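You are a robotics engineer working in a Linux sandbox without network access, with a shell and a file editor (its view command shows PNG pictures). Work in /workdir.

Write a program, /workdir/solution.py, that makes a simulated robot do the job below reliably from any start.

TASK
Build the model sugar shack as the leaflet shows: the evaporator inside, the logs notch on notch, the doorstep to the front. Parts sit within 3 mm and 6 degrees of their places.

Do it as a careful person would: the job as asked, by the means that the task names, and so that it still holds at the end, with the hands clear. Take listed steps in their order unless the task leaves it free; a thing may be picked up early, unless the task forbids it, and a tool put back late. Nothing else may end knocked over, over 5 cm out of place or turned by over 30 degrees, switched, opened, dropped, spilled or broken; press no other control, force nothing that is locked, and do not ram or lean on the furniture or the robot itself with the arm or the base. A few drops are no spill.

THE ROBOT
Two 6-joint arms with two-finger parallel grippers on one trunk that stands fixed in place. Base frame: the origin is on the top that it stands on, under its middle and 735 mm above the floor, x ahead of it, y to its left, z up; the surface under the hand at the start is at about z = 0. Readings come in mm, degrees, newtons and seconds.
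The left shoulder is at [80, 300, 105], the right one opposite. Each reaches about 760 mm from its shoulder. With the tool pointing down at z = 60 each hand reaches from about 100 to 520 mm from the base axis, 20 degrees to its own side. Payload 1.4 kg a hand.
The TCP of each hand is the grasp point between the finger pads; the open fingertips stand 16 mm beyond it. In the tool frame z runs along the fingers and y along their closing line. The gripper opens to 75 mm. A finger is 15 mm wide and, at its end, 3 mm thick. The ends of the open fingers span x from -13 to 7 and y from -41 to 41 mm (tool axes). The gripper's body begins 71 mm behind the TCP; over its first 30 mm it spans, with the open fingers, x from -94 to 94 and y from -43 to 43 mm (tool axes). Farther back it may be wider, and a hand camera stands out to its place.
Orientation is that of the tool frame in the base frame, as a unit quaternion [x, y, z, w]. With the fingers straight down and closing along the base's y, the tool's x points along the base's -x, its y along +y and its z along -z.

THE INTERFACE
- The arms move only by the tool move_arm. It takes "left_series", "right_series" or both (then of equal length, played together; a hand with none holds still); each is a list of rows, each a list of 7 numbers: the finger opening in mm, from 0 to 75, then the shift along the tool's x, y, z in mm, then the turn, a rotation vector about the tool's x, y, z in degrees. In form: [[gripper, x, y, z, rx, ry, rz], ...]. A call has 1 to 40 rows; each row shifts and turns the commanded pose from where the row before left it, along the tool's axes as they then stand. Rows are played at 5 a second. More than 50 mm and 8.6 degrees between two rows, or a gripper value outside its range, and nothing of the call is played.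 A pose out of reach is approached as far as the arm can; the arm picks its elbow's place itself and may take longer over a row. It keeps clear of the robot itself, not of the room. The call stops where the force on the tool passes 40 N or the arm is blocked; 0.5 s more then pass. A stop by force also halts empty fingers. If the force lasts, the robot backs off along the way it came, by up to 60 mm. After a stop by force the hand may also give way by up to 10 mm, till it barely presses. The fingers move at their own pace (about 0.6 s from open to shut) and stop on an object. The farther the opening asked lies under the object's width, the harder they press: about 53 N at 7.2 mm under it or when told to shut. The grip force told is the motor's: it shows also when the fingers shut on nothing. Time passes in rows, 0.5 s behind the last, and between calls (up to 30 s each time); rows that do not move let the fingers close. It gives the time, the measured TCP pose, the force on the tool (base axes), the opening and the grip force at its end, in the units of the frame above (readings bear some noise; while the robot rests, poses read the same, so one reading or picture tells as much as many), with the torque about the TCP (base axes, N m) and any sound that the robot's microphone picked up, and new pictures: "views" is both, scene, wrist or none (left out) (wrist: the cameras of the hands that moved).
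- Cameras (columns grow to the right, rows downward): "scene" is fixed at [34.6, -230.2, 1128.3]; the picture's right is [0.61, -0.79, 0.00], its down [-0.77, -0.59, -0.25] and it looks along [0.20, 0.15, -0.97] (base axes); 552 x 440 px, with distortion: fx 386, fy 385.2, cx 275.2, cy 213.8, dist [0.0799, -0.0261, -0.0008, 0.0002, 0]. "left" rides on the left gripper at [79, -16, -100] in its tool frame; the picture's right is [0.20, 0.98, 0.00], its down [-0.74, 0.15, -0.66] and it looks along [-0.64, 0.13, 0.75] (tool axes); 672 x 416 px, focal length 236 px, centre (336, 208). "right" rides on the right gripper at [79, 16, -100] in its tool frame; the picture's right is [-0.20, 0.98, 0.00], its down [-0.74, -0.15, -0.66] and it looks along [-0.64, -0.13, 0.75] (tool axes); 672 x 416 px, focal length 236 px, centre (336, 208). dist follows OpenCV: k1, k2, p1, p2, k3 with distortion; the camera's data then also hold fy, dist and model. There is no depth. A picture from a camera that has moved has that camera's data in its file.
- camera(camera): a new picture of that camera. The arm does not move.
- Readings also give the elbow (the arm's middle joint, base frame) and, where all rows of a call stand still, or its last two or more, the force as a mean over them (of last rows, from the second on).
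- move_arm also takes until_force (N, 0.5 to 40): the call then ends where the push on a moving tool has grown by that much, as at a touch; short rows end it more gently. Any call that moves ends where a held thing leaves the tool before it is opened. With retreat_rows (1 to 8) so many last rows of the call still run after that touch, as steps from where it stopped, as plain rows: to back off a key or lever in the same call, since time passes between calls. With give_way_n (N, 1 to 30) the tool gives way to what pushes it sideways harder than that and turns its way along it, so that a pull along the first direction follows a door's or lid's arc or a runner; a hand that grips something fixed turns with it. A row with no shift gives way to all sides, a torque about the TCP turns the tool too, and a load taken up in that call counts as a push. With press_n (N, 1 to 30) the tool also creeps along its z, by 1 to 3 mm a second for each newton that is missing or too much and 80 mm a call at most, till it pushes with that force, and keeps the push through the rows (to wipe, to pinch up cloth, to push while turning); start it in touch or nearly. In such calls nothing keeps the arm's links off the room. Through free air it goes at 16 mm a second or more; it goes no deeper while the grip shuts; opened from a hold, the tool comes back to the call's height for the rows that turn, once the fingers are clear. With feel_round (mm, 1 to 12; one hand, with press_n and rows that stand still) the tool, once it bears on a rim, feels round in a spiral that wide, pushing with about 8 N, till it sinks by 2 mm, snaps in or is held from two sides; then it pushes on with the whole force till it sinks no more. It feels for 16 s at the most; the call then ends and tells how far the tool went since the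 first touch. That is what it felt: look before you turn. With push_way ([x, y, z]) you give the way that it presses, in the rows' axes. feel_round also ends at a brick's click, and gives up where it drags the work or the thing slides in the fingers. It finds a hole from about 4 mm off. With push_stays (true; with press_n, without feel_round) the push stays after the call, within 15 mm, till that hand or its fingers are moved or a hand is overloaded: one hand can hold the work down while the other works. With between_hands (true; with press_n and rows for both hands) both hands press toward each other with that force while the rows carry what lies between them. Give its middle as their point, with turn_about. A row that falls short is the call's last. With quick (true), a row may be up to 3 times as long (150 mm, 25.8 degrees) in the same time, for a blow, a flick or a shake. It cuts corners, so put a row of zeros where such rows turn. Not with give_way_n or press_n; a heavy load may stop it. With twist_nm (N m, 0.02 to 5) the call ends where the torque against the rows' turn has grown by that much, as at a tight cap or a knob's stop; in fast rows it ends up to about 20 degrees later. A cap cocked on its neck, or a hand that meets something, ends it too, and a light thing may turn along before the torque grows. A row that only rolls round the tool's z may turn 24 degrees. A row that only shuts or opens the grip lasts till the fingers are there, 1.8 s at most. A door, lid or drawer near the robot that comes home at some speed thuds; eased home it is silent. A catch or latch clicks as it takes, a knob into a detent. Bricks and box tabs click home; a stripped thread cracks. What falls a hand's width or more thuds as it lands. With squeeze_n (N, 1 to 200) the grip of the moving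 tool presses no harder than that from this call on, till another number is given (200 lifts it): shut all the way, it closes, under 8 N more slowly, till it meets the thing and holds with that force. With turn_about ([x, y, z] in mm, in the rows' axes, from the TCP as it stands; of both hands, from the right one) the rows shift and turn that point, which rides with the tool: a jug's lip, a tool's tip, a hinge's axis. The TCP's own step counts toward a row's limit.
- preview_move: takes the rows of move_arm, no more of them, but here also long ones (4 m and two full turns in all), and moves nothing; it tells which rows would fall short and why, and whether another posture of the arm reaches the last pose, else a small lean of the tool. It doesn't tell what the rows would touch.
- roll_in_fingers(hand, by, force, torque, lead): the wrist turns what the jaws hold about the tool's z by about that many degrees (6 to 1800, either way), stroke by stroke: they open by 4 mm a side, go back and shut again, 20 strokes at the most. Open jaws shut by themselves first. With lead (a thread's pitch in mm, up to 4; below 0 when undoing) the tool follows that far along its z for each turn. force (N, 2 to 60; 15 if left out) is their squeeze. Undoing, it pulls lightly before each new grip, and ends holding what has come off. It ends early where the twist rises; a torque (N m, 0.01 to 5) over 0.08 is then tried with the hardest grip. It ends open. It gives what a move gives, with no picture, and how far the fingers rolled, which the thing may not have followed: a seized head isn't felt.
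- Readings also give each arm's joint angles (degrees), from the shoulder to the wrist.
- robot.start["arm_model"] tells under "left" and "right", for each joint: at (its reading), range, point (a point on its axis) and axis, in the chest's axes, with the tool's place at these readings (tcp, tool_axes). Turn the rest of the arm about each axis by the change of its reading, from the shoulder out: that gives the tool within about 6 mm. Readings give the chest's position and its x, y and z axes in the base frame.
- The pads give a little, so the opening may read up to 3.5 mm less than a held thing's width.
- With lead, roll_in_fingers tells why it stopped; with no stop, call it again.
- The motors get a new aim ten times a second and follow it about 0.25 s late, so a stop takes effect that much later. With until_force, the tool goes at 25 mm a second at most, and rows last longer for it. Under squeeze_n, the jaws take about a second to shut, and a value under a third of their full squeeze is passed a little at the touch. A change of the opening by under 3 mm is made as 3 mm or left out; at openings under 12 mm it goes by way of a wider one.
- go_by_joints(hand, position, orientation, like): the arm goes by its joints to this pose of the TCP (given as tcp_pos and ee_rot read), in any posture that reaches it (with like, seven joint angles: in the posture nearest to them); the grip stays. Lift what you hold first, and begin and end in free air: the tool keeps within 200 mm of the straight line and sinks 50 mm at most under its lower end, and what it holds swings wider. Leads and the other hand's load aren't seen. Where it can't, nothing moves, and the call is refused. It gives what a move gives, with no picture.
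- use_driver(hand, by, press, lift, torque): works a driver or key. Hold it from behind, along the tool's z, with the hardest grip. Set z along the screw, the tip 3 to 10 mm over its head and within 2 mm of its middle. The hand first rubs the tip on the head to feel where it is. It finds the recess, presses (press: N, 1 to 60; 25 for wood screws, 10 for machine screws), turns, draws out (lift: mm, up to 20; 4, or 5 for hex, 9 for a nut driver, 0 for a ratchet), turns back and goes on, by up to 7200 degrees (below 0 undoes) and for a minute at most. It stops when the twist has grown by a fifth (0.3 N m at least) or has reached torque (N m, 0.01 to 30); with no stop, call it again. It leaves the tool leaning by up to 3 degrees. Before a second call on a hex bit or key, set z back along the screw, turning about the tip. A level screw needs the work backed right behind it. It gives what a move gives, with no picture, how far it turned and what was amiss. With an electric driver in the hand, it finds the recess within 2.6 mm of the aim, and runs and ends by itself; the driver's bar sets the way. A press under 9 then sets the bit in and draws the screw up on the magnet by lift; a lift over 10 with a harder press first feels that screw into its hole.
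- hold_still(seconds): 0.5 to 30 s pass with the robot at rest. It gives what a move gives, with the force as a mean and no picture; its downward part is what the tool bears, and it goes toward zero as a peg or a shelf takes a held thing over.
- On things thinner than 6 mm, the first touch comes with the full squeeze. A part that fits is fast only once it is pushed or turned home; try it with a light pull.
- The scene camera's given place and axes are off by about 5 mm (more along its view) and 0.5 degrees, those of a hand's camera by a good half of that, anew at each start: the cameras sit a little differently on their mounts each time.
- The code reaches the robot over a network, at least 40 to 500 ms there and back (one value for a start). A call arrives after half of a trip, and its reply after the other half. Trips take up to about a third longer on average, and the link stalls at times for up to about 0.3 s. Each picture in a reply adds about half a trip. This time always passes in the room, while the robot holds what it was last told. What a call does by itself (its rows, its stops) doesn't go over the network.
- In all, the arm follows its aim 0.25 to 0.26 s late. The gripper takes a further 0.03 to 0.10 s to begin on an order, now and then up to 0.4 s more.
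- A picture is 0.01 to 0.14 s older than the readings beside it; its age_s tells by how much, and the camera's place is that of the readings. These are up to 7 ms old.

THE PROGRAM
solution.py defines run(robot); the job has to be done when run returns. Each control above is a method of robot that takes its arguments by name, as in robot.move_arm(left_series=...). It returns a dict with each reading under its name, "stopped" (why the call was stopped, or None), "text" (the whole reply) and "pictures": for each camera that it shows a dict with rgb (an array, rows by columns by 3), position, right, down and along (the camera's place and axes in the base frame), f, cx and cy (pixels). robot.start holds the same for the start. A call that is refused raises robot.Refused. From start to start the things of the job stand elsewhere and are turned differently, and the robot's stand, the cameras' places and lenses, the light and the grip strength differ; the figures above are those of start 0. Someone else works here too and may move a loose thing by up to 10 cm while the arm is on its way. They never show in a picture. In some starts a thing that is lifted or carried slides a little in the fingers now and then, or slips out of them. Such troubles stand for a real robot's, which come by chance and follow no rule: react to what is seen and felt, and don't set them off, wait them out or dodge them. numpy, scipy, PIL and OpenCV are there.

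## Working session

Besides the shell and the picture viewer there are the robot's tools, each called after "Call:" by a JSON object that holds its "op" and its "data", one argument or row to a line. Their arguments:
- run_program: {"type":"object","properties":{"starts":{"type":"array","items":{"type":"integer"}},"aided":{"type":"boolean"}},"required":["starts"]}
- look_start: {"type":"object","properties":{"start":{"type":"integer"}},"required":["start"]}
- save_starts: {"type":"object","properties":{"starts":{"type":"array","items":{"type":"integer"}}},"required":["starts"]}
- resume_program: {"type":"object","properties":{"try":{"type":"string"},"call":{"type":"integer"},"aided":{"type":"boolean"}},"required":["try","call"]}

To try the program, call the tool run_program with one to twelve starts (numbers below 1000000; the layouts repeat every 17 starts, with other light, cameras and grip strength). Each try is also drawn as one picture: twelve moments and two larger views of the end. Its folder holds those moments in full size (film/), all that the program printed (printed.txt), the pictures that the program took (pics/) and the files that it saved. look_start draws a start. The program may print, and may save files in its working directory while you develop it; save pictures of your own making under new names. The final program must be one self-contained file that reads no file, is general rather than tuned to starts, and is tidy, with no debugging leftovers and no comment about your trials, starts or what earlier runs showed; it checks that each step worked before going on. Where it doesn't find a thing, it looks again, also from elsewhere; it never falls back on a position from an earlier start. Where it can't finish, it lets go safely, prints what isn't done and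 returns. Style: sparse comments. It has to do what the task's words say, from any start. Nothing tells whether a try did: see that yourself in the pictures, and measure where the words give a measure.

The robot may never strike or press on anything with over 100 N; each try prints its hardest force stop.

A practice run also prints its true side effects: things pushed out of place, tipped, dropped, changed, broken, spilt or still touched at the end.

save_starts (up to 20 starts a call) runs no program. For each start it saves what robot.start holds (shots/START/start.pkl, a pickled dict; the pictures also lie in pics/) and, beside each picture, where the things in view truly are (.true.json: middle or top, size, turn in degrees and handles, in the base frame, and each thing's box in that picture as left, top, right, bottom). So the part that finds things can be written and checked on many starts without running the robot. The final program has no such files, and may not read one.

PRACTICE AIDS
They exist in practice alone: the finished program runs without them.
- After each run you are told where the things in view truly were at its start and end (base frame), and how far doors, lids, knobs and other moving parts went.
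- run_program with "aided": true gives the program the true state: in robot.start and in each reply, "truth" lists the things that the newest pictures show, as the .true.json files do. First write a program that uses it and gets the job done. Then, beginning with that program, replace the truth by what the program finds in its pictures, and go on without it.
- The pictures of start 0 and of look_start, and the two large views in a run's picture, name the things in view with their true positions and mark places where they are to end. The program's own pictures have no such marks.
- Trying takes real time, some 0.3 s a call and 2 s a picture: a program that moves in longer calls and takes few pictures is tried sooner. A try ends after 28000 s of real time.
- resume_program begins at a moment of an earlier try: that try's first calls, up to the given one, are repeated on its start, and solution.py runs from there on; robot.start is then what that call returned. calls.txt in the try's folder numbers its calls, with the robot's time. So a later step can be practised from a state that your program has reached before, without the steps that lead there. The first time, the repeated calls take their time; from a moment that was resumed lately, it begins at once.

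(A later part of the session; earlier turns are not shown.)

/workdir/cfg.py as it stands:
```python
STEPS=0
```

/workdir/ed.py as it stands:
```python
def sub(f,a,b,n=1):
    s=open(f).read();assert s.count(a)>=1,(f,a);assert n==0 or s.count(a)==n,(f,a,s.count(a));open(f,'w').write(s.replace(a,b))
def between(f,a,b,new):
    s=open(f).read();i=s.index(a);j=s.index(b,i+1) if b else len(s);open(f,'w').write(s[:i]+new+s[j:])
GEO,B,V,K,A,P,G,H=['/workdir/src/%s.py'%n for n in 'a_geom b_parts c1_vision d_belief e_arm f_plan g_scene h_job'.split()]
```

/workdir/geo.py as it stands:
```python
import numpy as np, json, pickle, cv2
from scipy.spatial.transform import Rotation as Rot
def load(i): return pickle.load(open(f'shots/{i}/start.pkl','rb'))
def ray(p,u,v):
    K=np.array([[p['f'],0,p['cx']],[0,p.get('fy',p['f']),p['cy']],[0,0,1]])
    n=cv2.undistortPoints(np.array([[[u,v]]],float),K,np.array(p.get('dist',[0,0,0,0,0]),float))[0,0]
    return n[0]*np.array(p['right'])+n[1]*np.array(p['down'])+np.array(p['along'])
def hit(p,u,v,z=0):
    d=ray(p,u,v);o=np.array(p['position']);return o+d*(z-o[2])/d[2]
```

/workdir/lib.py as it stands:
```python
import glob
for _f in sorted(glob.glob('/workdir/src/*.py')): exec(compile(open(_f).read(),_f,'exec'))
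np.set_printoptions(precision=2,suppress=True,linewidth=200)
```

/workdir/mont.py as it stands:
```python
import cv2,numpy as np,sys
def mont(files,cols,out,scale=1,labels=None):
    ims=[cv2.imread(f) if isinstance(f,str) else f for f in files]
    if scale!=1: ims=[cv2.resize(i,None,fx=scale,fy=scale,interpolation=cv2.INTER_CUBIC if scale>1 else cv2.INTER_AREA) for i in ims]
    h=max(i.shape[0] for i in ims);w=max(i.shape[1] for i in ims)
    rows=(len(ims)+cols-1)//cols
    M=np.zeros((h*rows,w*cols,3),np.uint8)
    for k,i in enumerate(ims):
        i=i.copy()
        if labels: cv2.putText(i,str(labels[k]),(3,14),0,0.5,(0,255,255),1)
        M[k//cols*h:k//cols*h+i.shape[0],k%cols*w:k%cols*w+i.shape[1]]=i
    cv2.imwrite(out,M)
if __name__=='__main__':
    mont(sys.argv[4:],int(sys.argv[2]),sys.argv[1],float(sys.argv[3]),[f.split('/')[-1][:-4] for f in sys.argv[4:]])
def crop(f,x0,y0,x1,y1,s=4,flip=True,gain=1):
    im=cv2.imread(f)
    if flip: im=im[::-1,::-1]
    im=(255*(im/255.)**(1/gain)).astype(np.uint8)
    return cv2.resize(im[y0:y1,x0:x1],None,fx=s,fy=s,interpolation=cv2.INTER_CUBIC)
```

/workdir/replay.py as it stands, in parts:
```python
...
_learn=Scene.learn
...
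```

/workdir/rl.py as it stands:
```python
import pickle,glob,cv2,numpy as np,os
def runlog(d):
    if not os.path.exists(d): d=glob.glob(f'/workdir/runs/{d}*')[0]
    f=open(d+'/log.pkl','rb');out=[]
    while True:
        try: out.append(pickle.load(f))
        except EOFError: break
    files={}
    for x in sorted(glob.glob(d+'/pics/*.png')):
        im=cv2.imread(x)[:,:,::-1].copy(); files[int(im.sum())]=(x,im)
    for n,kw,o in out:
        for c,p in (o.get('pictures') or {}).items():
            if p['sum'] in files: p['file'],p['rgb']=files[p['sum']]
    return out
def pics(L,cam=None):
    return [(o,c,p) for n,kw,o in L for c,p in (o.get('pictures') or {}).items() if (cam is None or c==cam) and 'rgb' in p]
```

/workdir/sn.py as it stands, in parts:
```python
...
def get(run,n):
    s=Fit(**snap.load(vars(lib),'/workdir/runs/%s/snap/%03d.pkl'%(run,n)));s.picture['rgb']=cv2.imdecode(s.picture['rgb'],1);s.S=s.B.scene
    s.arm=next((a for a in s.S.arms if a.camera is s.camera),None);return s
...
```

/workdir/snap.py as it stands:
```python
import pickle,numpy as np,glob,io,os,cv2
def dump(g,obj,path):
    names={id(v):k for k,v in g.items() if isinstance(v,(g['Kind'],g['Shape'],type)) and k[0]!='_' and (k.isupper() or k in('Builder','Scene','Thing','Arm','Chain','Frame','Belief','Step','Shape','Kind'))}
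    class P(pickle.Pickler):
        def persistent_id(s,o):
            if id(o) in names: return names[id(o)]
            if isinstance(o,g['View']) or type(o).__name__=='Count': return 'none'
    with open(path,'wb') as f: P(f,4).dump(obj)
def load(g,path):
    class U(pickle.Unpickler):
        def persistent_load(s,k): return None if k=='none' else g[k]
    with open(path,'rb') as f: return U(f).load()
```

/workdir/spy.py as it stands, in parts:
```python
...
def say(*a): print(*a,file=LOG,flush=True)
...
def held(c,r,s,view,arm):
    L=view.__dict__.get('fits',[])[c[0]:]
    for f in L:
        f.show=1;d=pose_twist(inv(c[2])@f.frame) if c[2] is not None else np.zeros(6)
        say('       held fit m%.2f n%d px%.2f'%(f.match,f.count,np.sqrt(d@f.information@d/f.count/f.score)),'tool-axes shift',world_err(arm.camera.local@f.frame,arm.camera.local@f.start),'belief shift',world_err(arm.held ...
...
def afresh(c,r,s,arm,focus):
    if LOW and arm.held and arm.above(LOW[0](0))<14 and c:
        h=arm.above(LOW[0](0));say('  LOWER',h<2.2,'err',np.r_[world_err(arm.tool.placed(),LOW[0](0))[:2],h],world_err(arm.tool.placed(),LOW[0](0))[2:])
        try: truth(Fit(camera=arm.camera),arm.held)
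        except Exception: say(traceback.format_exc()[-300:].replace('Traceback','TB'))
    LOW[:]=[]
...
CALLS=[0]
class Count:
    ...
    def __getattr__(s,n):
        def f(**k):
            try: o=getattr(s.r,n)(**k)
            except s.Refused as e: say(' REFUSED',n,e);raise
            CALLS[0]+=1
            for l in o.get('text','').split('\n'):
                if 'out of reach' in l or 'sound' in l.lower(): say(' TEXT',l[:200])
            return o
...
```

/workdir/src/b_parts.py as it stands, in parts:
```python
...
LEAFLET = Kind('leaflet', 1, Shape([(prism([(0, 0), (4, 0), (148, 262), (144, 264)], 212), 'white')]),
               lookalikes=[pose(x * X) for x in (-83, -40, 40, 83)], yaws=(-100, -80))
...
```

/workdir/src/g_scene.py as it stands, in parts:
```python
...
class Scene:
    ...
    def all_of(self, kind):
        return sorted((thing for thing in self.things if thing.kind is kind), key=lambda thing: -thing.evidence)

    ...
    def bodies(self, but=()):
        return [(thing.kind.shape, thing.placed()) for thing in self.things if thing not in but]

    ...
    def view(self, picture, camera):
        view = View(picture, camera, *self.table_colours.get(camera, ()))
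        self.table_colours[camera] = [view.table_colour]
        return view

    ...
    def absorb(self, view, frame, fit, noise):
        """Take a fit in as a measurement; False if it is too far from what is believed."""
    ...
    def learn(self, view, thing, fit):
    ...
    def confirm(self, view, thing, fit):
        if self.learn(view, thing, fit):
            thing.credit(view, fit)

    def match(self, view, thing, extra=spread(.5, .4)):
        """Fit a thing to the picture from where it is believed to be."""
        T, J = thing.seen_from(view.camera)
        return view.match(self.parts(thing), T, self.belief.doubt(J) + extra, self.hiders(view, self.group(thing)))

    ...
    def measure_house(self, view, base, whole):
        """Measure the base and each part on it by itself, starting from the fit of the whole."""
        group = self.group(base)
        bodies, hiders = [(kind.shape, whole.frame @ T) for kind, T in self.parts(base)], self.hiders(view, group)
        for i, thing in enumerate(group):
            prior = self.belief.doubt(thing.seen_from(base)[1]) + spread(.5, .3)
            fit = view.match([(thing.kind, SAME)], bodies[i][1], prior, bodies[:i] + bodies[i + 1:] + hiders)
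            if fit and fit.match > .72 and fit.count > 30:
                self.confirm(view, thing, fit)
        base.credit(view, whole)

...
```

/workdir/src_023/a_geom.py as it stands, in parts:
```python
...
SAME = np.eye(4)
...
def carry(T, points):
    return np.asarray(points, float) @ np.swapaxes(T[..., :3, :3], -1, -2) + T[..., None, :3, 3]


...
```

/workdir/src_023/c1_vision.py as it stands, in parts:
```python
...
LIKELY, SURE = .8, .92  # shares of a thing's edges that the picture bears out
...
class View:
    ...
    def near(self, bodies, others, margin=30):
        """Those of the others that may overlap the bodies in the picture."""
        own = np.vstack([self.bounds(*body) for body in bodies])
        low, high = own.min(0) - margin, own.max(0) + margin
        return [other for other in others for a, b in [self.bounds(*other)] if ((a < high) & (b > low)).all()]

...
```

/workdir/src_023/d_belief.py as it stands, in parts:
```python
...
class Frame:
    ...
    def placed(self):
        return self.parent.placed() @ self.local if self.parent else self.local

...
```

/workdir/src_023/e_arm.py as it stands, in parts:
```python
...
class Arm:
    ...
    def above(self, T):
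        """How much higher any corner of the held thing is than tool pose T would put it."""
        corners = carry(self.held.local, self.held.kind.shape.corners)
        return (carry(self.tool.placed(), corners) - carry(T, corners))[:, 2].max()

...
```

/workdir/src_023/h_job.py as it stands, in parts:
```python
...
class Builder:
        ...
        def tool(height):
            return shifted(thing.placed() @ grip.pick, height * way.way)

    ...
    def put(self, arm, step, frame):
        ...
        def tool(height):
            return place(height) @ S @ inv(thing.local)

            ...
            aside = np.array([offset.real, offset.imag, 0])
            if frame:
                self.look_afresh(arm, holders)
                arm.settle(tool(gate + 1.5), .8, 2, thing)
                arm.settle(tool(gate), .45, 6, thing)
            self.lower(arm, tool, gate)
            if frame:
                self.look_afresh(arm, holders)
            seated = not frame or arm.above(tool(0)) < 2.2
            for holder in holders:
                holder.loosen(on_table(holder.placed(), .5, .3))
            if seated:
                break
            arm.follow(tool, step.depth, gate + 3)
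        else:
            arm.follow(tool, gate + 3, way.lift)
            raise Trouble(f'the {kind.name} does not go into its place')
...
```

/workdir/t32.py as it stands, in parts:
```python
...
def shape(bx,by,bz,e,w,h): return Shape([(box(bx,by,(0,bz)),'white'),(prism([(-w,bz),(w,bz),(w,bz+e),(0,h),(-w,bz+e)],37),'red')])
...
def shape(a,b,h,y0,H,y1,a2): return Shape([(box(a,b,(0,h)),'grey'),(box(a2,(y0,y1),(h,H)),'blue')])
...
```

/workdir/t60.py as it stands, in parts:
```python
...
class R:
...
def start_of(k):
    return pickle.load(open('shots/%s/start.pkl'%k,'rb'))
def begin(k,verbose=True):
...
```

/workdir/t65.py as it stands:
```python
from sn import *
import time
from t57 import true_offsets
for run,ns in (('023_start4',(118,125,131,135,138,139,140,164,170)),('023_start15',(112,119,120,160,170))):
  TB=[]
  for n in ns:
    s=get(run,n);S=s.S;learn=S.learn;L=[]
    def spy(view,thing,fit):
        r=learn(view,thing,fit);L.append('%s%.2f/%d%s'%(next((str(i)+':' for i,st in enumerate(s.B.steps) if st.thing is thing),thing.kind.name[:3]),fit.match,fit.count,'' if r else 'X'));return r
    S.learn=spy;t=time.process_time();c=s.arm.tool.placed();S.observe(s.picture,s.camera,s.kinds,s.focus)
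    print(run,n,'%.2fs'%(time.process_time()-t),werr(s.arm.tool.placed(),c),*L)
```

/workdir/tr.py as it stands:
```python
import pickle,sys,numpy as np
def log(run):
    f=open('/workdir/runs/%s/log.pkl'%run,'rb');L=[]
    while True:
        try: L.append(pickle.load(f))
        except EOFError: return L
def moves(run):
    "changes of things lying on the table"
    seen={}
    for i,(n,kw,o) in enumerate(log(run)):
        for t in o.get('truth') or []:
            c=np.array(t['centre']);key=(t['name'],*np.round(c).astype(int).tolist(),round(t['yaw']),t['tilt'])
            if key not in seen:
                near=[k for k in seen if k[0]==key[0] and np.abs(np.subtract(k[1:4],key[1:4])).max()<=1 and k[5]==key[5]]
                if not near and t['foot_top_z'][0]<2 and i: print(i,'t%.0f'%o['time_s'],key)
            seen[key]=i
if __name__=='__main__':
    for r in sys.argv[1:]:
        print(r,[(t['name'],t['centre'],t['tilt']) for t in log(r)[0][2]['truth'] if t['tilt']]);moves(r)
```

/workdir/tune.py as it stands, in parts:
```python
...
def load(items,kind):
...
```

```bash
cd /workdir && grep -n "def learn" -A16 src/g_scene.py | head -40; grep -n "def " src/g_scene.py | sed -n 20,40p; cat replay.py | head -20
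```

```text
135:    def learn(self, view, thing, fit):
136-        points = fit.edges['points']
137-        depth, span = np.median(points[:, 2]), np.linalg.norm(points.std(0)) * 3 + 5
138-        pixel = depth / view.focal[0] * (6 if thing.evidence < 1 and (fit.match < SURE or fit.share < .5) else 1)
139-        noise = spread(np.array([.25, .25, .25 + .5 * depth / span]) * pixel, np.degrees(.5 * pixel / span),
140-                       inv(fit.frame) @ pose(points.mean(0)))
141-        if self.absorb(view, thing, fit, noise):
142-            return True
143-        thing.loosen(on_table(thing.placed(), 3, 3))
144-        return self.absorb(view, thing, fit, noise)
145-
146-    def confirm(self, view, thing, fit):
147-        if self.learn(view, thing, fit):
148-            thing.credit(view, fit)
149-
150-    def match(self, view, thing, extra=spread(.5, .4)):
151-        """Fit a thing to the picture from where it is believed to be."""
93:    def view(self, picture, camera):
98:    def hand_outline(self, arm):
104:    def hiders(self, view, but=()):
116:    def calibrate(self, arm, picture):
124:    def absorb(self, view, frame, fit, noise):
135:    def learn(self, view, thing, fit):
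146:    def confirm(self, view, thing, fit):
150:    def match(self, view, thing, extra=spread(.5, .4)):
155:    def rematch(self, view, parts, T, hiders, changes):
159:        def loosely(T):
170:    def rolled(self, view, thing, fit):
179:    def measure_house(self, view, base, whole):
190:    def track(self, view, thing, closely):
214:    def discover(self, view, kinds, shaky):
243:    def observe(self, picture, camera, kinds=(), focus=()):
259:    def drop_surplus(self):
266:    def start_work(self):
272:    def disturb_around(self, place):
277:    def hold(self, arm, thing, grip):
285:    def best_of(self, view, thing, freedoms, margin):
294:    def follow_held(self, view, arm):
from lib import *
import geo,json,os,sys,time,pickle
from rl import runlog
from mont import mont
class Fake:
    def __init__(s,start): s.start=start
def survey(i):
    "start, list of (side, reply, command, picture)"
    st=geo.load(i);d=glob.glob(f'/workdir/runs/00[89]_start{i}')[0];out=[]
    if os.path.exists(d+'/log.pkl'):
        L=runlog(d);st=L[0][2];cmd={c:read_pose(st,c) for c in('left','right')};track={c:Arm(Fake(st),c,Belief()) for c in cmd}
        for n,kw,o in L[1:]:
            for c in cmd:
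                for r in kw.get(c+'_series',[]): cmd[c]=cmd[c]@twist_pose(np.r_[r[1:4],np.radians(r[4:])])
            if n=='camera': o={**last,**o}
            last=o
            for c,p in (o.get('pictures') or {}).items(): out.append((c,o,dict(cmd),p))
        return st,out
    def pic(f):
        p=json.load(open(f[:-4]+'.json'));p['rgb']=cv2.imread(f)[:,:,::-1].copy();return p
```

```bash
cd /workdir && python3 - <<'E'
from sn import *
s=get('023_start4',135);S=s.S
print(type(S) is Scene,S.learn,[k for k in vars(S)])
import inspect;print(S.learn.__code__.co_filename,S.learn.__code__.co_firstlineno)
E
sed -n 20,60p replay.py
```

```text
True <bound method spy_learn of <lib.Scene object at 0x7f6dd4ce0ad0>> ['robot', 'belief', 'rng', 'arms', 'overhead', 'things', 'table_colours', 'outlines', 'upset', 'under_way']
/workdir/replay.py 52
        p=json.load(open(f[:-4]+'.json'));p['rgb']=cv2.imread(f)[:,:,::-1].copy();return p
    M={c:inv(read_pose(st,c))@camera_pose(pic(f'{d}/pics/000_{c}.png')) for c in('left','right')}
    ch={c:Chain(st['arm_model'][c],np.array(st['chest position'])) for c in M}
    for f in sorted(glob.glob(d+'/pics/*.png'))[3:]:
        c=f.split('_')[-1][:-4];p=pic(f);o=dict(st);cmd={}
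        for s in M:
            T=camera_pose(p)@inv(M[s]) if s==c else ch[s].forward(np.array([-70*(1 if s=='left' else -1),-12,62,62,90,0.]))
            o[s+'_tcp_pos']=T[:3,3];o[s+'_ee_rot']=Rotation.from_matrix(T[:3,:3]).as_quat();cmd[s]=T
        out.append((c,o,cmd,p))
    return st,out
def draw(view,fits=(),bodies=(),hiders=(),s=1,flip=True,texts=()):
    im=cv2.resize(view.rgb[:,:,::-1].astype(np.uint8),None,fx=s,fy=s,interpolation=cv2.INTER_CUBIC)
    def dot(p,c): cv2.circle(im,tuple(np.int32(((p+.5)*s-.5)*16)),int(4*s+6),c,-1,cv2.LINE_AA,4)
    for f in fits:
        for p,m in zip(f.edges['pixels'],f.matched): dot(p,((255,255,0) if f.thing else (0,255,255)) if m else (255,0,255))
    if bodies:
        for p in view.edge_points(list(bodies),list(hiders),3)['pixels']: dot(p,(255,255,255))
    if flip: im=im[::-1,::-1].copy()
    for p,t in texts:
        p=(np.array(p)+.5)*s
        if flip: p=np.array(im.shape[1::-1])-p
        cv2.putText(im,t,tuple(np.int32(p)),0,.4,(255,255,255),1)
    return im
NAMES={'model base':'base','red roof':'roof','white cupola':'cupola','model chimney':'chimney'}
def yaw(T): return np.degrees(np.arctan2(T[1,0],T[0,0]))
_match=View.match
def spy_match(s,parts,T,prior,hiders):
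    f=_match(s,parts,T,prior,hiders)
    if f: f.kind=parts[0][0];f.thing=None;s.__dict__.setdefault('fits',[]).append(f)
    return f
View.match=spy_match
_learn=Scene.learn
def spy_learn(s,view,thing,fit):
    fit.thing=thing;_learn(s,view,thing,fit)
Scene.learn=spy_learn
def play(i,keep=False):
    st,shots=survey(i);S=Scene(Fake(st));rec=[]
    for a in S.arms: S.calibrate(a,st['pictures'][a.side])
    S.observe(st['pictures']['scene'],S.overhead,[LEAFLET])
    shots=[(c,st,{s:read_pose(st,s) for s in('left','right')},st['pictures'][c]) for c in('left','right')]+shots[:-1]
    for c,o,cmd,p in shots:
```

```bash
cd /workdir && python3 - <<'E'
from ed import *
sub('replay.py',"fit.thing=thing;_learn(s,view,thing,fit)","fit.thing=thing;return _learn(s,view,thing,fit)")
sub(G,'''            fit = view.match([(thing.kind, SAME)], bodies[i][1], prior, bodies[:i] + bodies[i + 1:] + hiders)
            if fit and fit.match > .72 and fit.count > 30:
                self.confirm(view, thing, fit)
''','''            others = view.near([bodies[i]], bodies[:i] + bodies[i + 1:] + hiders)
            fit = view.fit([(thing.kind.shape, SAME)], bodies[i][1], prior, others, 3)
            if fit and fit.match > .72 and fit.count > 20 and self.learn(view, thing, fit):
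                thing.seen_in, thing.doubted = view, False
''')
sub(G,'''        pixel = depth / view.focal[0] * (6 if thing.evidence < 1 and (fit.match < SURE or fit.share < .5) else 1)
''','''        rough = thing.kind is LEAFLET or thing.evidence < 1 and (fit.match < SURE or fit.share < .5)
        pixel = depth / view.focal[0] * (6 if rough else 1)
''')
E
python3 t65.py
```

```text
023_start4 118 0.24s [ 0.55 -0.49 -0.44 -0.12 -0.04 -0.13] lon0.93/181
023_start4 125 0.16s [-0.03  0.87 -0.38 -0.09  0.02  0.11] cup0.96/212 gab0.89/120 chi0.95/163
023_start4 131 0.35s [-0.04 -0.04 -0.12 -0.02 -0.04  0.03] roo0.97/111
023_start4 135 1.04s [ 0.01  0.17  0.25 -0.01 -0.05  0.02] bas0.96/290 8:0.87/41 12:0.88/80 3:0.91/21 11:0.81/30 7:0.96/20 13:0.95/78 10:0.81/48 14:0.97/159 9:0.96/44 5:0.93/39 6:0.81/48 0:0.93/122 15:0.77/206
023_start4 138 0.82s [ 0.84 -0.52  0.23 -0.07 -0.01 -0.06] lea0.83/63 11:0.86/28 13:0.87/36 15:0.93/52
023_start4 139 0.87s [-0.27  0.22  0.46  0.   -0.08 -0.04] lea0.84/62 11:0.89/36 7:0.83/22 13:0.98/46 9:0.96/22 15:0.79/51
023_start4 140 0.93s [-0.31  0.13  0.36  0.08  0.03  0.05] lea0.90/61 bas0.95/20 11:0.97/36 7:0.73/29 13:0.91/44 9:0.74/26 15:0.86/34
023_start4 164 0.74s [-0.8  -0.68  0.1  -0.17  0.1   0.03] 11:0.91/21 13:0.74/21 16:0.97/418 15:0.88/25
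023_start4 170 0.40s [ 0.02 -0.26  0.73 -0.05 -0.05 -0.01] lea1.00/117 16:1.00/183 17:0.98/183 bar0.96/22
023_start15 112 0.80s [ 0.32 -0.4   0.69  0.07 -0.11  0.09] lea1.00/77 bas0.85/106 13:0.91/98 4:0.84/23 11:0.92/23 1:0.87/55 14:0.95/189 15:0.83/248 12:0.93/150 9:0.78/49 8:0.95/43 roo0.95/160
023_start15 119 0.53s [-0.07 -0.14  0.31  0.08  0.05 -0.04] lea0.96/47 14:0.95/63 cup0.91/63 bar0.97/32 chi0.96/46
023_start15 120 0.56s [-0.22 -0.06  0.38 -0.01  0.07 -0.04] lea0.94/46 14:0.87/38 cup0.97/63 bar0.97/33 chi0.96/44
023_start15 160 0.41s [-0.75 -0.26  0.33  0.14  0.25 -0.01] 16:0.90/266 bar1.00/33 chi0.83/63
023_start15 170 0.02s [0. 0. 0. 0. 0. 0.]
```

```bash
cd /workdir && python3 - <<'E'
from ed import *
sub(H,"arm.above(tool(0)) < 2.2","arm.above(tool(0)) < step.depth / 2")
sub('spy.py',"            CALLS[0]+=1\n","            CALLS[0]+=1\n            if CALLS[0]>1900: raise RuntimeError('too long')\n")
sub('spy.py',"say('  LOWER',h<2.2,","say('  LOWER',h<next(st.depth for st in s.steps if st.kind is arm.held.kind)/2,")
E
awk '/^STEP 19/{f=1} f' runs/023_start15/trace.txt | grep -v nudge | awk '/held fit/{if(h++)next} !/held fit/{h=0} {print}' | grep -v "base shift" | cut -c1-190 | sed -n 12,60p;  python3 mont.py view/a.png 2 1 runs/023_start15/ov/176.jpg runs/023_start15/ov/180.jpg runs/023_start15/ov/186.jpg runs/023_start15/ov/194.jpg
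```

```text
  look #171 right call 1229 shift [-0.37 -0.3  -0.87 -0.08 -0.84  0.01] bas0.90 chi0.88 + [] - [] ? []
  felt 1.1 err [ 0.12  0.07  1.05  0.26 -0.2  -0.07]
  grip 41.6 -> 42.1 0.1
  look #172 right call 1246 shift [ 1.26 -0.5  -0.41 -0.03  0.04 -0.07] bas0.91 chi0.96 + [] - [] ? []
STEP 19 chimney t1387 call 1246
 PLAN chimney left cost 1.1 at [278. 142.   0.] grasp [ 2. -1. 83.] w 13 13.0 tilt 30 spot None cpu 0.5
  travel right t1398 4 to [ 169. -608.  438.] q [ 70. -12.  62.  62.  90.  -0.] err [-0.72  0.28  0.13]
  grip 33.0 -> 33.1 0.1
  travel left t1408 4 to [259. 120. 130.] q [ 66.  11. 102.  80. 117. -62.] err [-0.19  0.23  0.45]
  look #173 left call 1253 shift [-0.39 -2.54 -2.19  0.33 -0.5   0.06] lea0.97 bas0.88 chi0.92 + [] - [] ? []
  grip 3 -> 11.8 48.2
       held fit m0.84 n115 px0.00 tool-axes shift [-0.21 -0.21  1.19 -0.28  0.07 -0.34] belief shift [-0.19  0.07  1.15 -0.3   0.08 -0.37]
  look #174 left call 1266 shift [ 0.39 -0.05  0.12 -0.   -0.02  0.16] lea0.97 bas0.85 chi0.84 + [] - [] ? []
 PUT call 1266
  travel left t1430 4 to [355. 110. 127.] q [ 14.  10. 104.  62.  61.  95.] err [ 0.34  1.32 -2.17]
       held fit m0.86 n116 px0.21 tool-axes shift [-0.47 -0.47  0.39  0.27 -0.09 -0.06] belief shift [0. 0. 0. 0. 0. 0.]
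  look #175 left call 1269 shift [-2.77 -2.24  0.25  0.13 -0.85  0.05] bas0.89 + [] - [] ? []
       held fit m0.86 n104 px0.20 tool-axes shift [-0.46 -0.42  0.45  0.21 -0.07 -0.  ] belief shift [0. 0. 0. 0. 0. 0.]
  look #176 left call 1274 shift [ 0.74  1.09  0.16  0.05 -0.04  0.11] lea1.00 bas0.87 + [] - [] ? []
  felt 9.1 err [ 0.46 -0.66  8.91 -0.52 -0.24 -0.01]
       held fit m0.91 n86 px0.20 tool-axes shift [-0.38 -0.26  0.48  0.12 -0.03  0.03] belief shift [0. 0. 0. 0. 0. 0.]
  look #177 left call 1285 shift [-0.1  -0.4   0.24  0.01  0.04  0.03] lea1.00 bas0.89 + [] - [] ? []
  LOWER False err [ 0.36 -1.05  9.3 ] [ 9.15 -0.51 -0.19  0.03]
  held truth [394.0, 14.0] 113.0 
       held fit m0.84 n105 px0.19 tool-axes shift [-0.45 -0.33  0.41  0.17 -0.07 -0.  ] belief shift [0. 0. 0. 0. 0. 0.]
  look #178 left call 1287 shift [-0.34 -0.68 -0.31 -0.03 -0.32 -0.22] lea1.00 bas0.87 + [] - [] ? []
  felt 9.3 err [ 0.36 -0.44  9.27 -0.14 -0.15 -0.04]
       held fit m0.79 n103 px0.22 tool-axes shift [-0.25 -0.53  0.57  0.25  0.03  0.  ] belief shift [-2.91 -0.14  0.22  0.13 -0.99  0.03]
  look #179 left call 1298 shift [ 0.25  0.35 -0.05 -0.    0.2   0.09] lea1.00 bas0.86 chi0.84 + [] - [] ? []
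  LOWER False err [0.68 0.83 7.82] [ 7.6   0.82 -0.21  0.1 ]
  held truth [394.0, 14.0] 113.0 
       held fit m0.87 n100 px0.27 tool-axes shift [ 0.65 -0.16  0.31  0.14  0.31 -0.01] belief shift [0. 0. 0. 0. 0. 0.]
  look #180 left call 1300 shift [-0.25 -0.63  0.62 -0.   -0.32 -0.23] lea1.00 bas0.89 + [] - [] ? []
  felt 6.0 err [-0.27  0.04  5.95 -0.16  0.   -0.06]
       held fit m0.78 n111 px0.16 tool-axes shift [ 0.03 -0.04 -0.03  0.06 -0.01  0.01] belief shift [0. 0. 0. 0. 0. 0.]
  look #181 left call 1311 shift [ 0.46  0.87  0.45 -0.09 -0.12  0.17] lea1.00 bas0.87 + [] - [] ? []
  LOWER False err [0.18 0.91 6.49] [ 6.42 -0.25 -0.12  0.12]
  held truth [394.0, 14.0] 113.0 
       held fit m0.81 n108 px0.18 tool-axes shift [-0.23  0.19 -0.11 -0.05 -0.11  0.03] belief shift [0. 0. 0. 0. 0. 0.]
  look #182 left call 1313 shift [ 0.4   0.34 -0.65 -0.01 -0.07 -0.  ] lea1.00 bas0.87 + [] - [] ? []
  felt 7.2 err [-0.25 -0.52  7.11 -0.36 -0.08  0.04]
       held fit m0.89 n83 px0.16 tool-axes shift [-0.12  0.03 -0.    0.04 -0.05  0.01] belief shift [0. 0. 0. 0. 0. 0.]
  look #183 left call 1326 shift [ 0.19 -0.14  0.84 -0.05 -0.02  0.  ] lea1.00 bas0.90 + [] - [] ? []
  LOWER False err [-0.07 -0.66  8.07] [ 7.95 -0.42 -0.1   0.04]
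  held truth [394.0, 14.0] 113.0 
       held fit m0.81 n100 px0.16 tool-axes shift [ 0.03  0.11  0.22  0.02  0.07 -0.01] belief shift [0. 0. 0. 0. 0. 0.]
  look #184 left call 1328 shift [-0.25 -0.34 -0.96  0.05  0.   -0.08] lea1.00 bas0.87 + [] - [] ? []
  felt 7.2 err [ 1.19 -0.25  7.04 -0.5  -0.14  0.1 ]
       held fit m0.91 n83 px0.20 tool-axes shift [0.09 0.08 0.15 0.01 0.05 0.02] belief shift [0. 0. 0. 0. 0. 0.]
```

View /workdir/view/a.png

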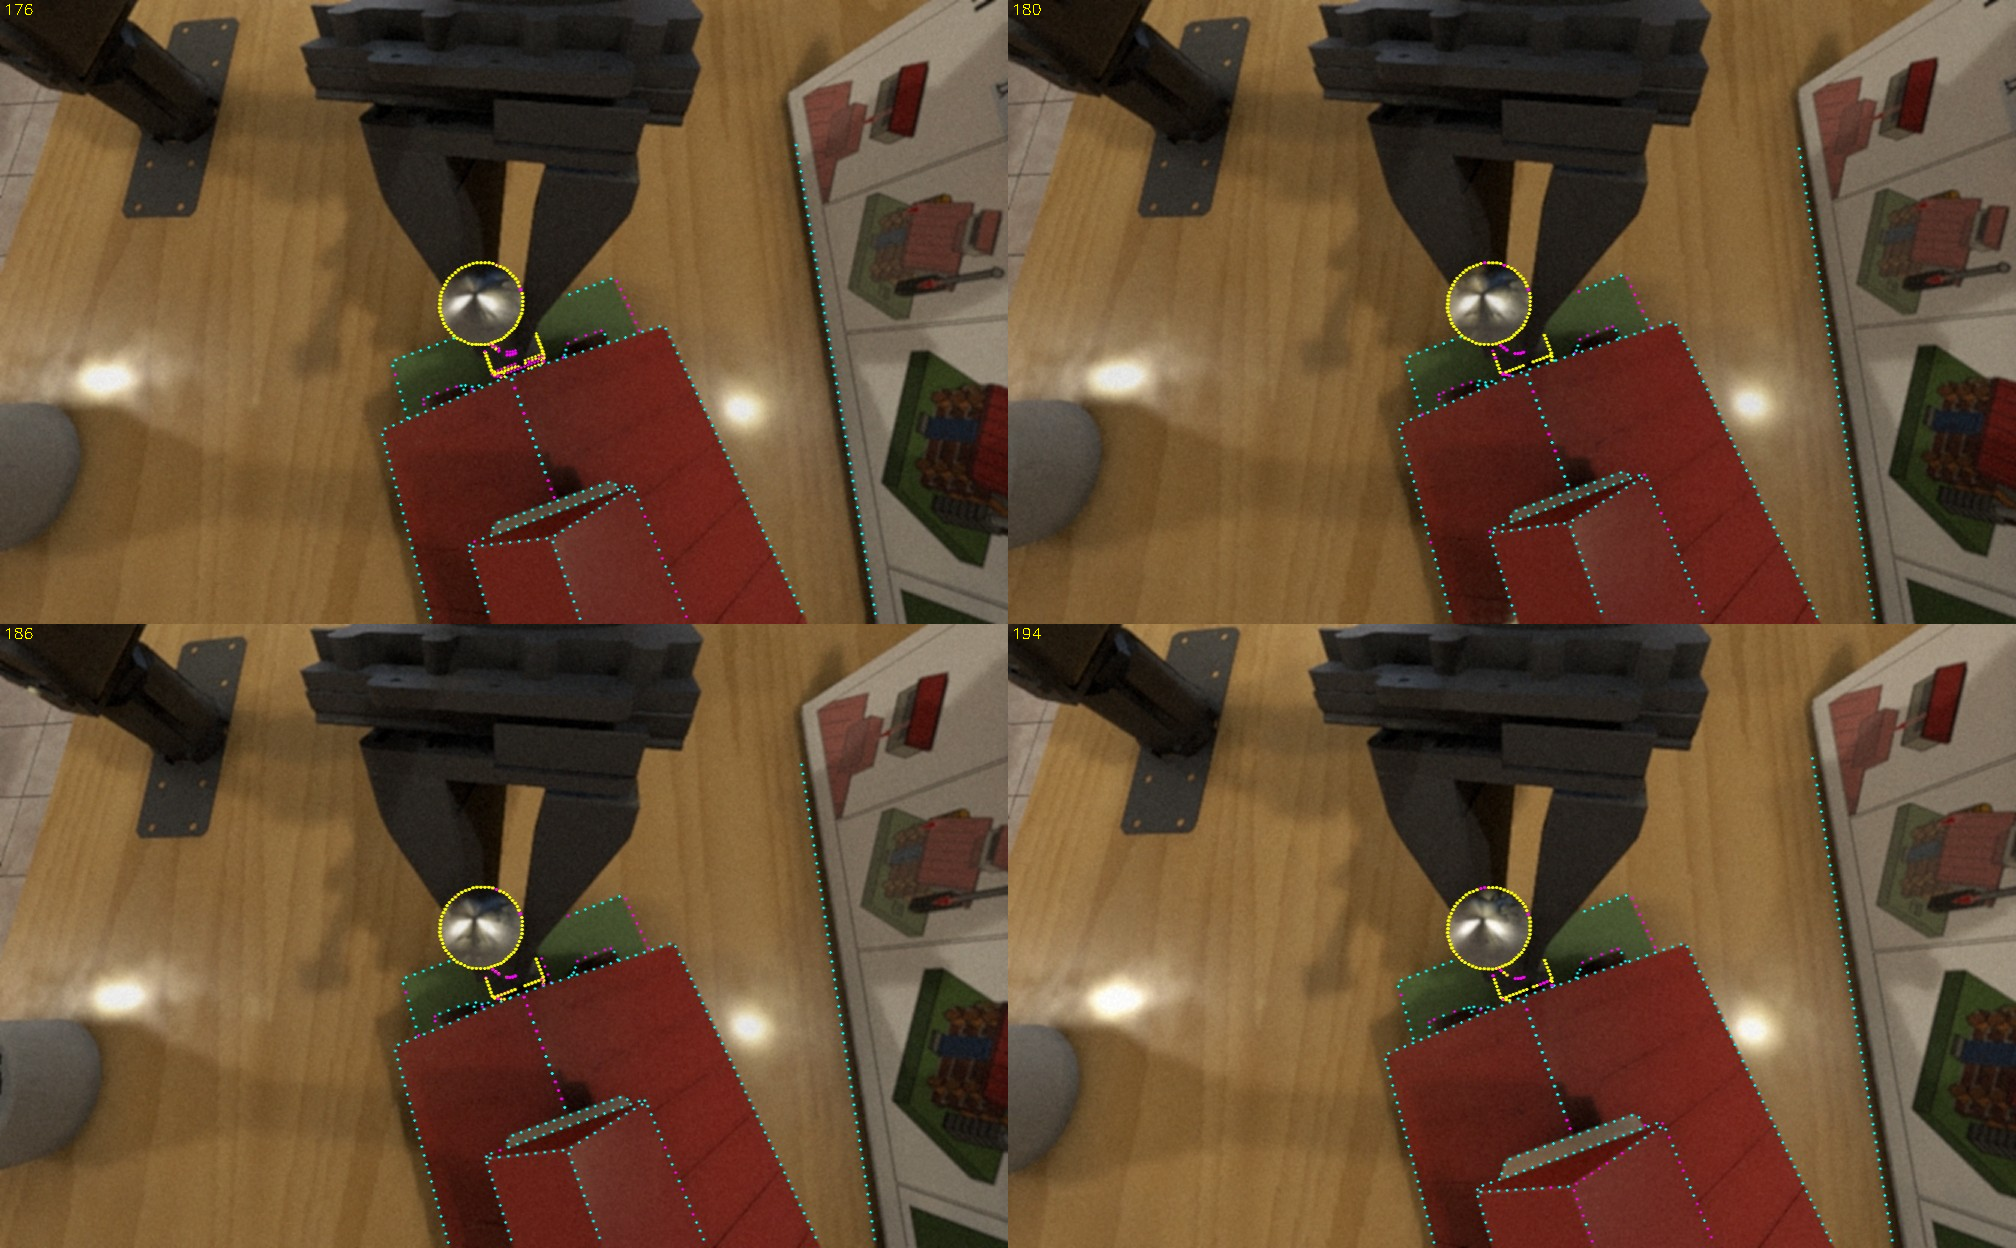

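Call:
{"op": "save_starts", "data": {
  "starts": [17,18,19,20,21,22,23,24,25,26,27,28,29,30,31,32,33,48,65,82]
}}

```text
shots/17: start.pkl, pics/000_scene.true.json, pics/000_right.true.json, pics/000_left.true.json
shots/18: start.pkl, pics/000_scene.true.json, pics/000_right.true.json, pics/000_left.true.json
shots/19: start.pkl, pics/000_scene.true.json, pics/000_right.true.json, pics/000_left.true.json
shots/20: start.pkl, pics/000_scene.true.json, pics/000_right.true.json, pics/000_left.true.json
shots/21: start.pkl, pics/000_scene.true.json, pics/000_right.true.json, pics/000_left.true.json
shots/22: start.pkl, pics/000_scene.true.json, pics/000_right.true.json, pics/000_left.true.json
shots/23: start.pkl, pics/000_scene.true.json, pics/000_right.true.json, pics/000_left.true.json
shots/24: start.pkl, pics/000_scene.true.json, pics/000_right.true.json, pics/000_left.true.json
shots/25: start.pkl, pics/000_scene.true.json, pics/000_right.true.json, pics/000_left.true.json
shots/26: start.pkl, pics/000_scene.true.json, pics/000_right.true.json, pics/000_left.true.json
shots/27: start.pkl, pics/000_scene.true.json, pics/000_right.true.json, pics/000_left.true.json
shots/28: start.pkl, pics/000_scene.true.json, pics/000_right.true.json, pics/000_left.true.json
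shots/29: start.pkl, pics/000_scene.true.json, pics/000_right.true.json, pics/000_left.true.json
shots/30: start.pkl, pics/000_scene.true.json, pics/000_right.true.json, pics/000_left.true.json
shots/31: start.pkl, pics/000_scene.true.json, pics/000_right.true.json, pics/000_left.true.json
shots/32: start.pkl, pics/000_scene.true.json, pics/000_right.true.json, pics/000_left.true.json
shots/33: start.pkl, pics/000_scene.true.json, pics/000_right.true.json, pics/000_left.true.json
shots/48: start.pkl, pics/000_scene.true.json, pics/000_right.true.json, pics/000_left.true.json
shots/65: start.pkl, pics/000_scene.true.json, pics/000_right.true.json, pics/000_left.true.json
shots/82: start.pkl, pics/000_scene.true.json, pics/000_right.true.json, pics/000_left.true.json
```

```bash
cd /workdir && cat > t66.py <<'E'
from t60 import *
import glob,json
def job(k):
    st=start_of(k);B=Builder(R(st));S=B.scene
    for a in B.arms: a.travel=lambda *x:None
    rej=[];absorb=S.absorb
    def spy(v,f,fit,n):
        r=absorb(v,f,fit,n)
        if not r: rej.append(getattr(f,'kind',Fit(name='tool')).name)
        return r
    S.absorb=spy;B.begin()
    T=[t for f in glob.glob('shots/%d/pics/*.true.json'%k) for t in (lambda j:j if isinstance(j,list) else j['things'])(json.load(open(f)))]
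    out=[]
    for t in S.things:
        if t.kind is LEAFLET: continue
        c=t.kind.shape.corners;c=carry(t.placed(),(c.min(0)+c.max(0))/2)[0]
        d=min([np.linalg.norm(c-x['centre']) for x in T if t.kind.name in x['name']],default=99)
        if d>22: out.append('%s:%.0f/e%.1f'%(t.kind.name,d,t.evidence))
    return '%d n%d lea%d %s %s rej %s far %s'%(k,len(S.things),len(S.all_of(LEAFLET)),B.arms[0].flaws[:6].round(1),B.arms[1].flaws[:6].round(1),rej,out)
if __name__=='__main__':
    from multiprocessing import Pool
    for l in Pool(2).imap(job,sorted(int(d.split('/')[1]) for d in glob.glob('shots/*/start.pkl'))): print(l)
E
time python3 t66.py
```

```text
0 n13 lea1 [ 0.3 -0.3 -0.3  0.7  0.1 -1. ] [ 0.  -0.3 -0.1  0.3  0.4  0.6] rej [] far ['evaporator:99/e1.9', 'cupola:99/e1.4']
1 n14 lea0 [ 0.  -0.4 -0.3  0.7  0.4  0. ] [ 0.  -0.5 -0.5 -2.4  1.5 -0.3] rej [] far ['cupola:99/e1.8', 'evaporator:99/e1.1']
2 n10 lea1 [ 0.3 -0.2 -0.1  1.1  0.7 -4.3] [-0.  -0.1  0.   0.7 -1.2 -0.1] rej [] far []
3 n13 lea1 [ 0.1 -0.1 -0.2  2.8  2.8  1.6] [-0.2 -0.4 -0.1  0.1  0.2 -1.2] rej [] far ['chimney:99/e1.8', 'barrel:99/e1.2', 'short log:920/e1.5']
4 n13 lea1 [ 0.2 -0.5 -0.5 -0.8  1.6  0.4] [-0.4 -0.5 -0.2 -0.4  1.2 -1.8] rej [] far ['chimney:99/e1.2', 'barrel:99/e0.9']
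5 n11 lea0 [ 0.1 -0.4 -0.3  0.2  0.9  0. ] [-0.1 -0.2 -0.   1.4 -1.2 -0.1] rej [] far ['chimney:99/e1.8', 'cupola:99/e1.6', 'barrel:99/e1.2', 'long log:795/e1.2']
6 n12 lea1 [ 0.1 -0.3 -0.2  1.   0.7  0.6] [ 0.  -0.2 -0.   1.5  0.5  3.3] rej [] far ['chimney:99/e1.7', 'barrel:99/e1.0']
7 n15 lea1 [-0.2 -0.2 -0.   2.8 -2.2 -0.2] [ 0.1 -0.4 -0.3 -0.3 -0.7 -1. ] rej [] far ['cupola:99/e1.5', 'evaporator:99/e1.6', 'barrel:99/e0.9', 'short log:969/e1.2']
8 n14 lea1 [ 0.1 -0.3 -0.2  0.5 -1.6 -1.5] [-0.1 -0.2 -0.2  1.   0.5  0.5] rej [] far ['cupola:99/e1.9']
9 n13 lea1 [ 0.1 -0.3 -0.   2.   0.8 -0.1] [-0.1 -0.2 -0.1  1.5 -0.1  1. ] rej [] far ['short log:27/e1.5', 'chimney:99/e1.8', 'long log:788/e1.4', 'barrel:99/e1.1']
10 n10 lea0 [-0.2 -0.5 -0.3 -1.  -0.3  0.4] [ 0.3 -0.5 -0.5 -1.7  0.1 -0.8] rej [] far ['cupola:99/e3.7', 'cupola:99/e1.5', 'chimney:99/e1.7', 'barrel:99/e1.1']
11 n11 lea1 [ 0.5 -0.3 -0.2  1.1  0.3 -4.3] [-0.5 -0.4 -0.5 -0.7 -2.6  2.9] rej [] far ['cupola:99/e1.5']
12 n13 lea1 [-0.  -0.4 -0.3 -0.8  0.3  0.6] [-0.1 -0.1 -0.   1.7 -0.4  0.4] rej [] far ['gable:994/e1.5', 'chimney:99/e1.7']
13 n10 lea1 [-0.3 -0.4 -0.2  0.8 -0.2  0.7] [ 0.  -0.2 -0.2  0.3  0.7  0.5] rej [] far ['chimney:99/e1.9']
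14 n12 lea0 [-0.  -0.5 -0.4 -0.7 -0.9 -0.1] [-0.1 -0.2 -0.   1.7 -0.6  0.3] rej ['long log', 'long log', 'long log', 'long log'] far ['long log:26/e0.0', 'long log:44/e0.0', 'evaporator:99/e1.9', 'cupola:99/e1.8', 'barrel:99/e0.8']
15 n16 lea1 [-0.3 -0.4 -0.4  0.9 -0.5  1.3] [ 0.3 -0.5 -0.1 -0.   2.5 -0.4] rej [] far ['evaporator:99/e1.8', 'cupola:99/e1.9', 'chimney:99/e1.4']
16 n9 lea1 [-0.3 -0.5 -0.2  0.6  0.5 -0.2] [ 0.2 -0.2 -0.2 -0.  -1.   0.8] rej [] far ['chimney:99/e1.6']
17 n13 lea1 [ 0.3 -0.4 -0.2  0.8  0.1 -1.8] [ 0.4 -0.2 -0.2  0.2  0.3 -0.7] rej [] far ['chimney:99/e1.7']
18 n13 lea1 [ 0.1 -0.3 -0.2  0.4  0.3 -0.2] [ 0.  -0.5 -0.5 -2.6  1.8  0.3] rej [] far []
19 n12 lea1 [ 0.4 -0.2 -0.1  1.2  0.5 -2.9] [-0.  -0.1 -0.   0.8 -1.3 -0.1] rej [] far []
20 n9 lea0 [ 0.1 -0.2 -0.1  2.4  2.5  1.6] [-0.3 -0.5 -0.2  0.3 -0.1 -0.7] rej [] far ['chimney:99/e1.8', 'barrel:99/e1.2']
21 n13 lea1 [ 0.3 -0.5 -0.5 -0.8  1.7  0.9] [-0.2 -0.3 -0.6 -0.6  0.8 -1.7] rej [] far ['chimney:99/e1.2', 'barrel:99/e0.7']
22 n14 lea1 [ 0.1 -0.4 -0.4  0.1  1.3 -0.4] [ 0.4 -0.1 -0.3  1.2 -0.9 -3.3] rej [] far ['chimney:99/e1.8', 'cupola:99/e1.6', 'barrel:99/e1.2', 'short log:942/e1.1']
23 n10 lea1 [-0.2 -0.4 -0.2  0.8  0.8  0.2] [-0.2 -0.2  0.1  1.6  0.5  2. ] rej [] far ['barrel:99/e1.0']
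24 n14 lea1 [-0.1 -0.2  0.   2.7 -2.3 -0. ] [ 0.2 -0.4 -0.3 -0.2 -0.6 -1.6] rej [] far ['cupola:99/e1.6', 'evaporator:99/e1.6', 'barrel:99/e0.9', 'short log:969/e1.5']
25 n14 lea2 [ 0.1 -0.5 -0.1  0.3 -1.7 -1.3] [-0.1 -0.1 -0.4  1.2  0.4  0.6] rej [] far ['cupola:99/e1.9']
26 n10 lea0 [ 0.1 -0.3 -0.   2.6  1.1 -0. ] [ 0.  -0.3 -0.1  1.8  0.2 -0.1] rej [] far ['short log:29/e1.5', 'chimney:99/e1.8', 'barrel:99/e1.1']
27 n12 lea1 [-0.1 -0.5 -0.2 -0.5 -0.3  0.6] [ 0.4 -0.6 -0.3 -1.6  0.  -0.9] rej [] far ['cupola:99/e3.8', 'chimney:99/e1.6', 'barrel:99/e1.1']
28 n12 lea1 [ 0.6 -0.4 -0.   1.1  0.1 -3.3] [-0.4 -0.5 -0.3 -0.6 -2.7  1.8] rej [] far ['cupola:99/e1.4']
29 n10 lea1 [ 0.2 -0.5 -0.2 -0.9  0.1  0.2] [-0.  -0.   0.   2.  -0.2  0.7] rej [] far ['chimney:99/e1.6']
30 n11 lea1 [-0.4 -0.4 -0.2  0.7 -0.1  1.1] [ 0.1 -0.3 -0.3  0.4  0.7  0.6] rej [] far ['short log:123/e1.1', 'cupola:99/e1.9', 'chimney:99/e1.9']
31 n14 lea1 [-0.  -0.7 -0.4  0.1 -0.7 -0.1] [ 0.2 -0.1 -0.5  1.7 -0.3 -1.2] rej ['long log', 'long log', 'long log', 'long log'] far ['long log:62/e0.0', 'evaporator:99/e1.9', 'cupola:99/e1.8', 'short log:158/e1.0', 'barrel:99/e0.8']
32 n15 lea0 [-0.6 -0.3 -0.3  1.4 -0.5  1.6] [ 0.3 -0.4 -0.1  0.1  2.5  0.1] rej [] far ['cupola:99/e2.0', 'evaporator:99/e1.8', 'chimney:99/e1.3']
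33 n13 lea2 [ 0.2 -0.3 -0.5  0.3  1.3  1.6] [ 0.4 -0.3 -0.1 -0.  -1.  -0.6] rej [] far ['chimney:99/e1.7']
48 n13 lea1 [ 0.  -0.5 -0.4 -0.9 -0.8 -0.7] [ 0.5 -0.2 -0.3  1.5 -0.4 -2.4] rej ['long log', 'long log'] far ['short log:150/e1.2', 'long log:32/e1.1', 'evaporator:99/e1.9', 'cupola:99/e1.8', 'barrel:99/e0.9']
65 n13 lea1 [-0.  -0.8 -0.5  0.3 -0.6  0. ] [ 0.  -0.1 -0.4  1.7 -0.1 -1.9] rej [] far ['evaporator:99/e1.9', 'cupola:99/e1.8', 'short log:156/e1.0', 'barrel:99/e1.0']
82 n14 lea1 [-0.5 -0.8 -0.5  0.2 -0.3  2.1] [ 0.5 -0.3 -0.   1.7 -0.4 -2. ] rej [] far ['short log:145/e1.1', 'cupola:99/e1.8', 'evaporator:99/e1.9', 'barrel:99/e1.0']
real	1m35.375s
user	2m57.555s
sys	0m0.581s
```

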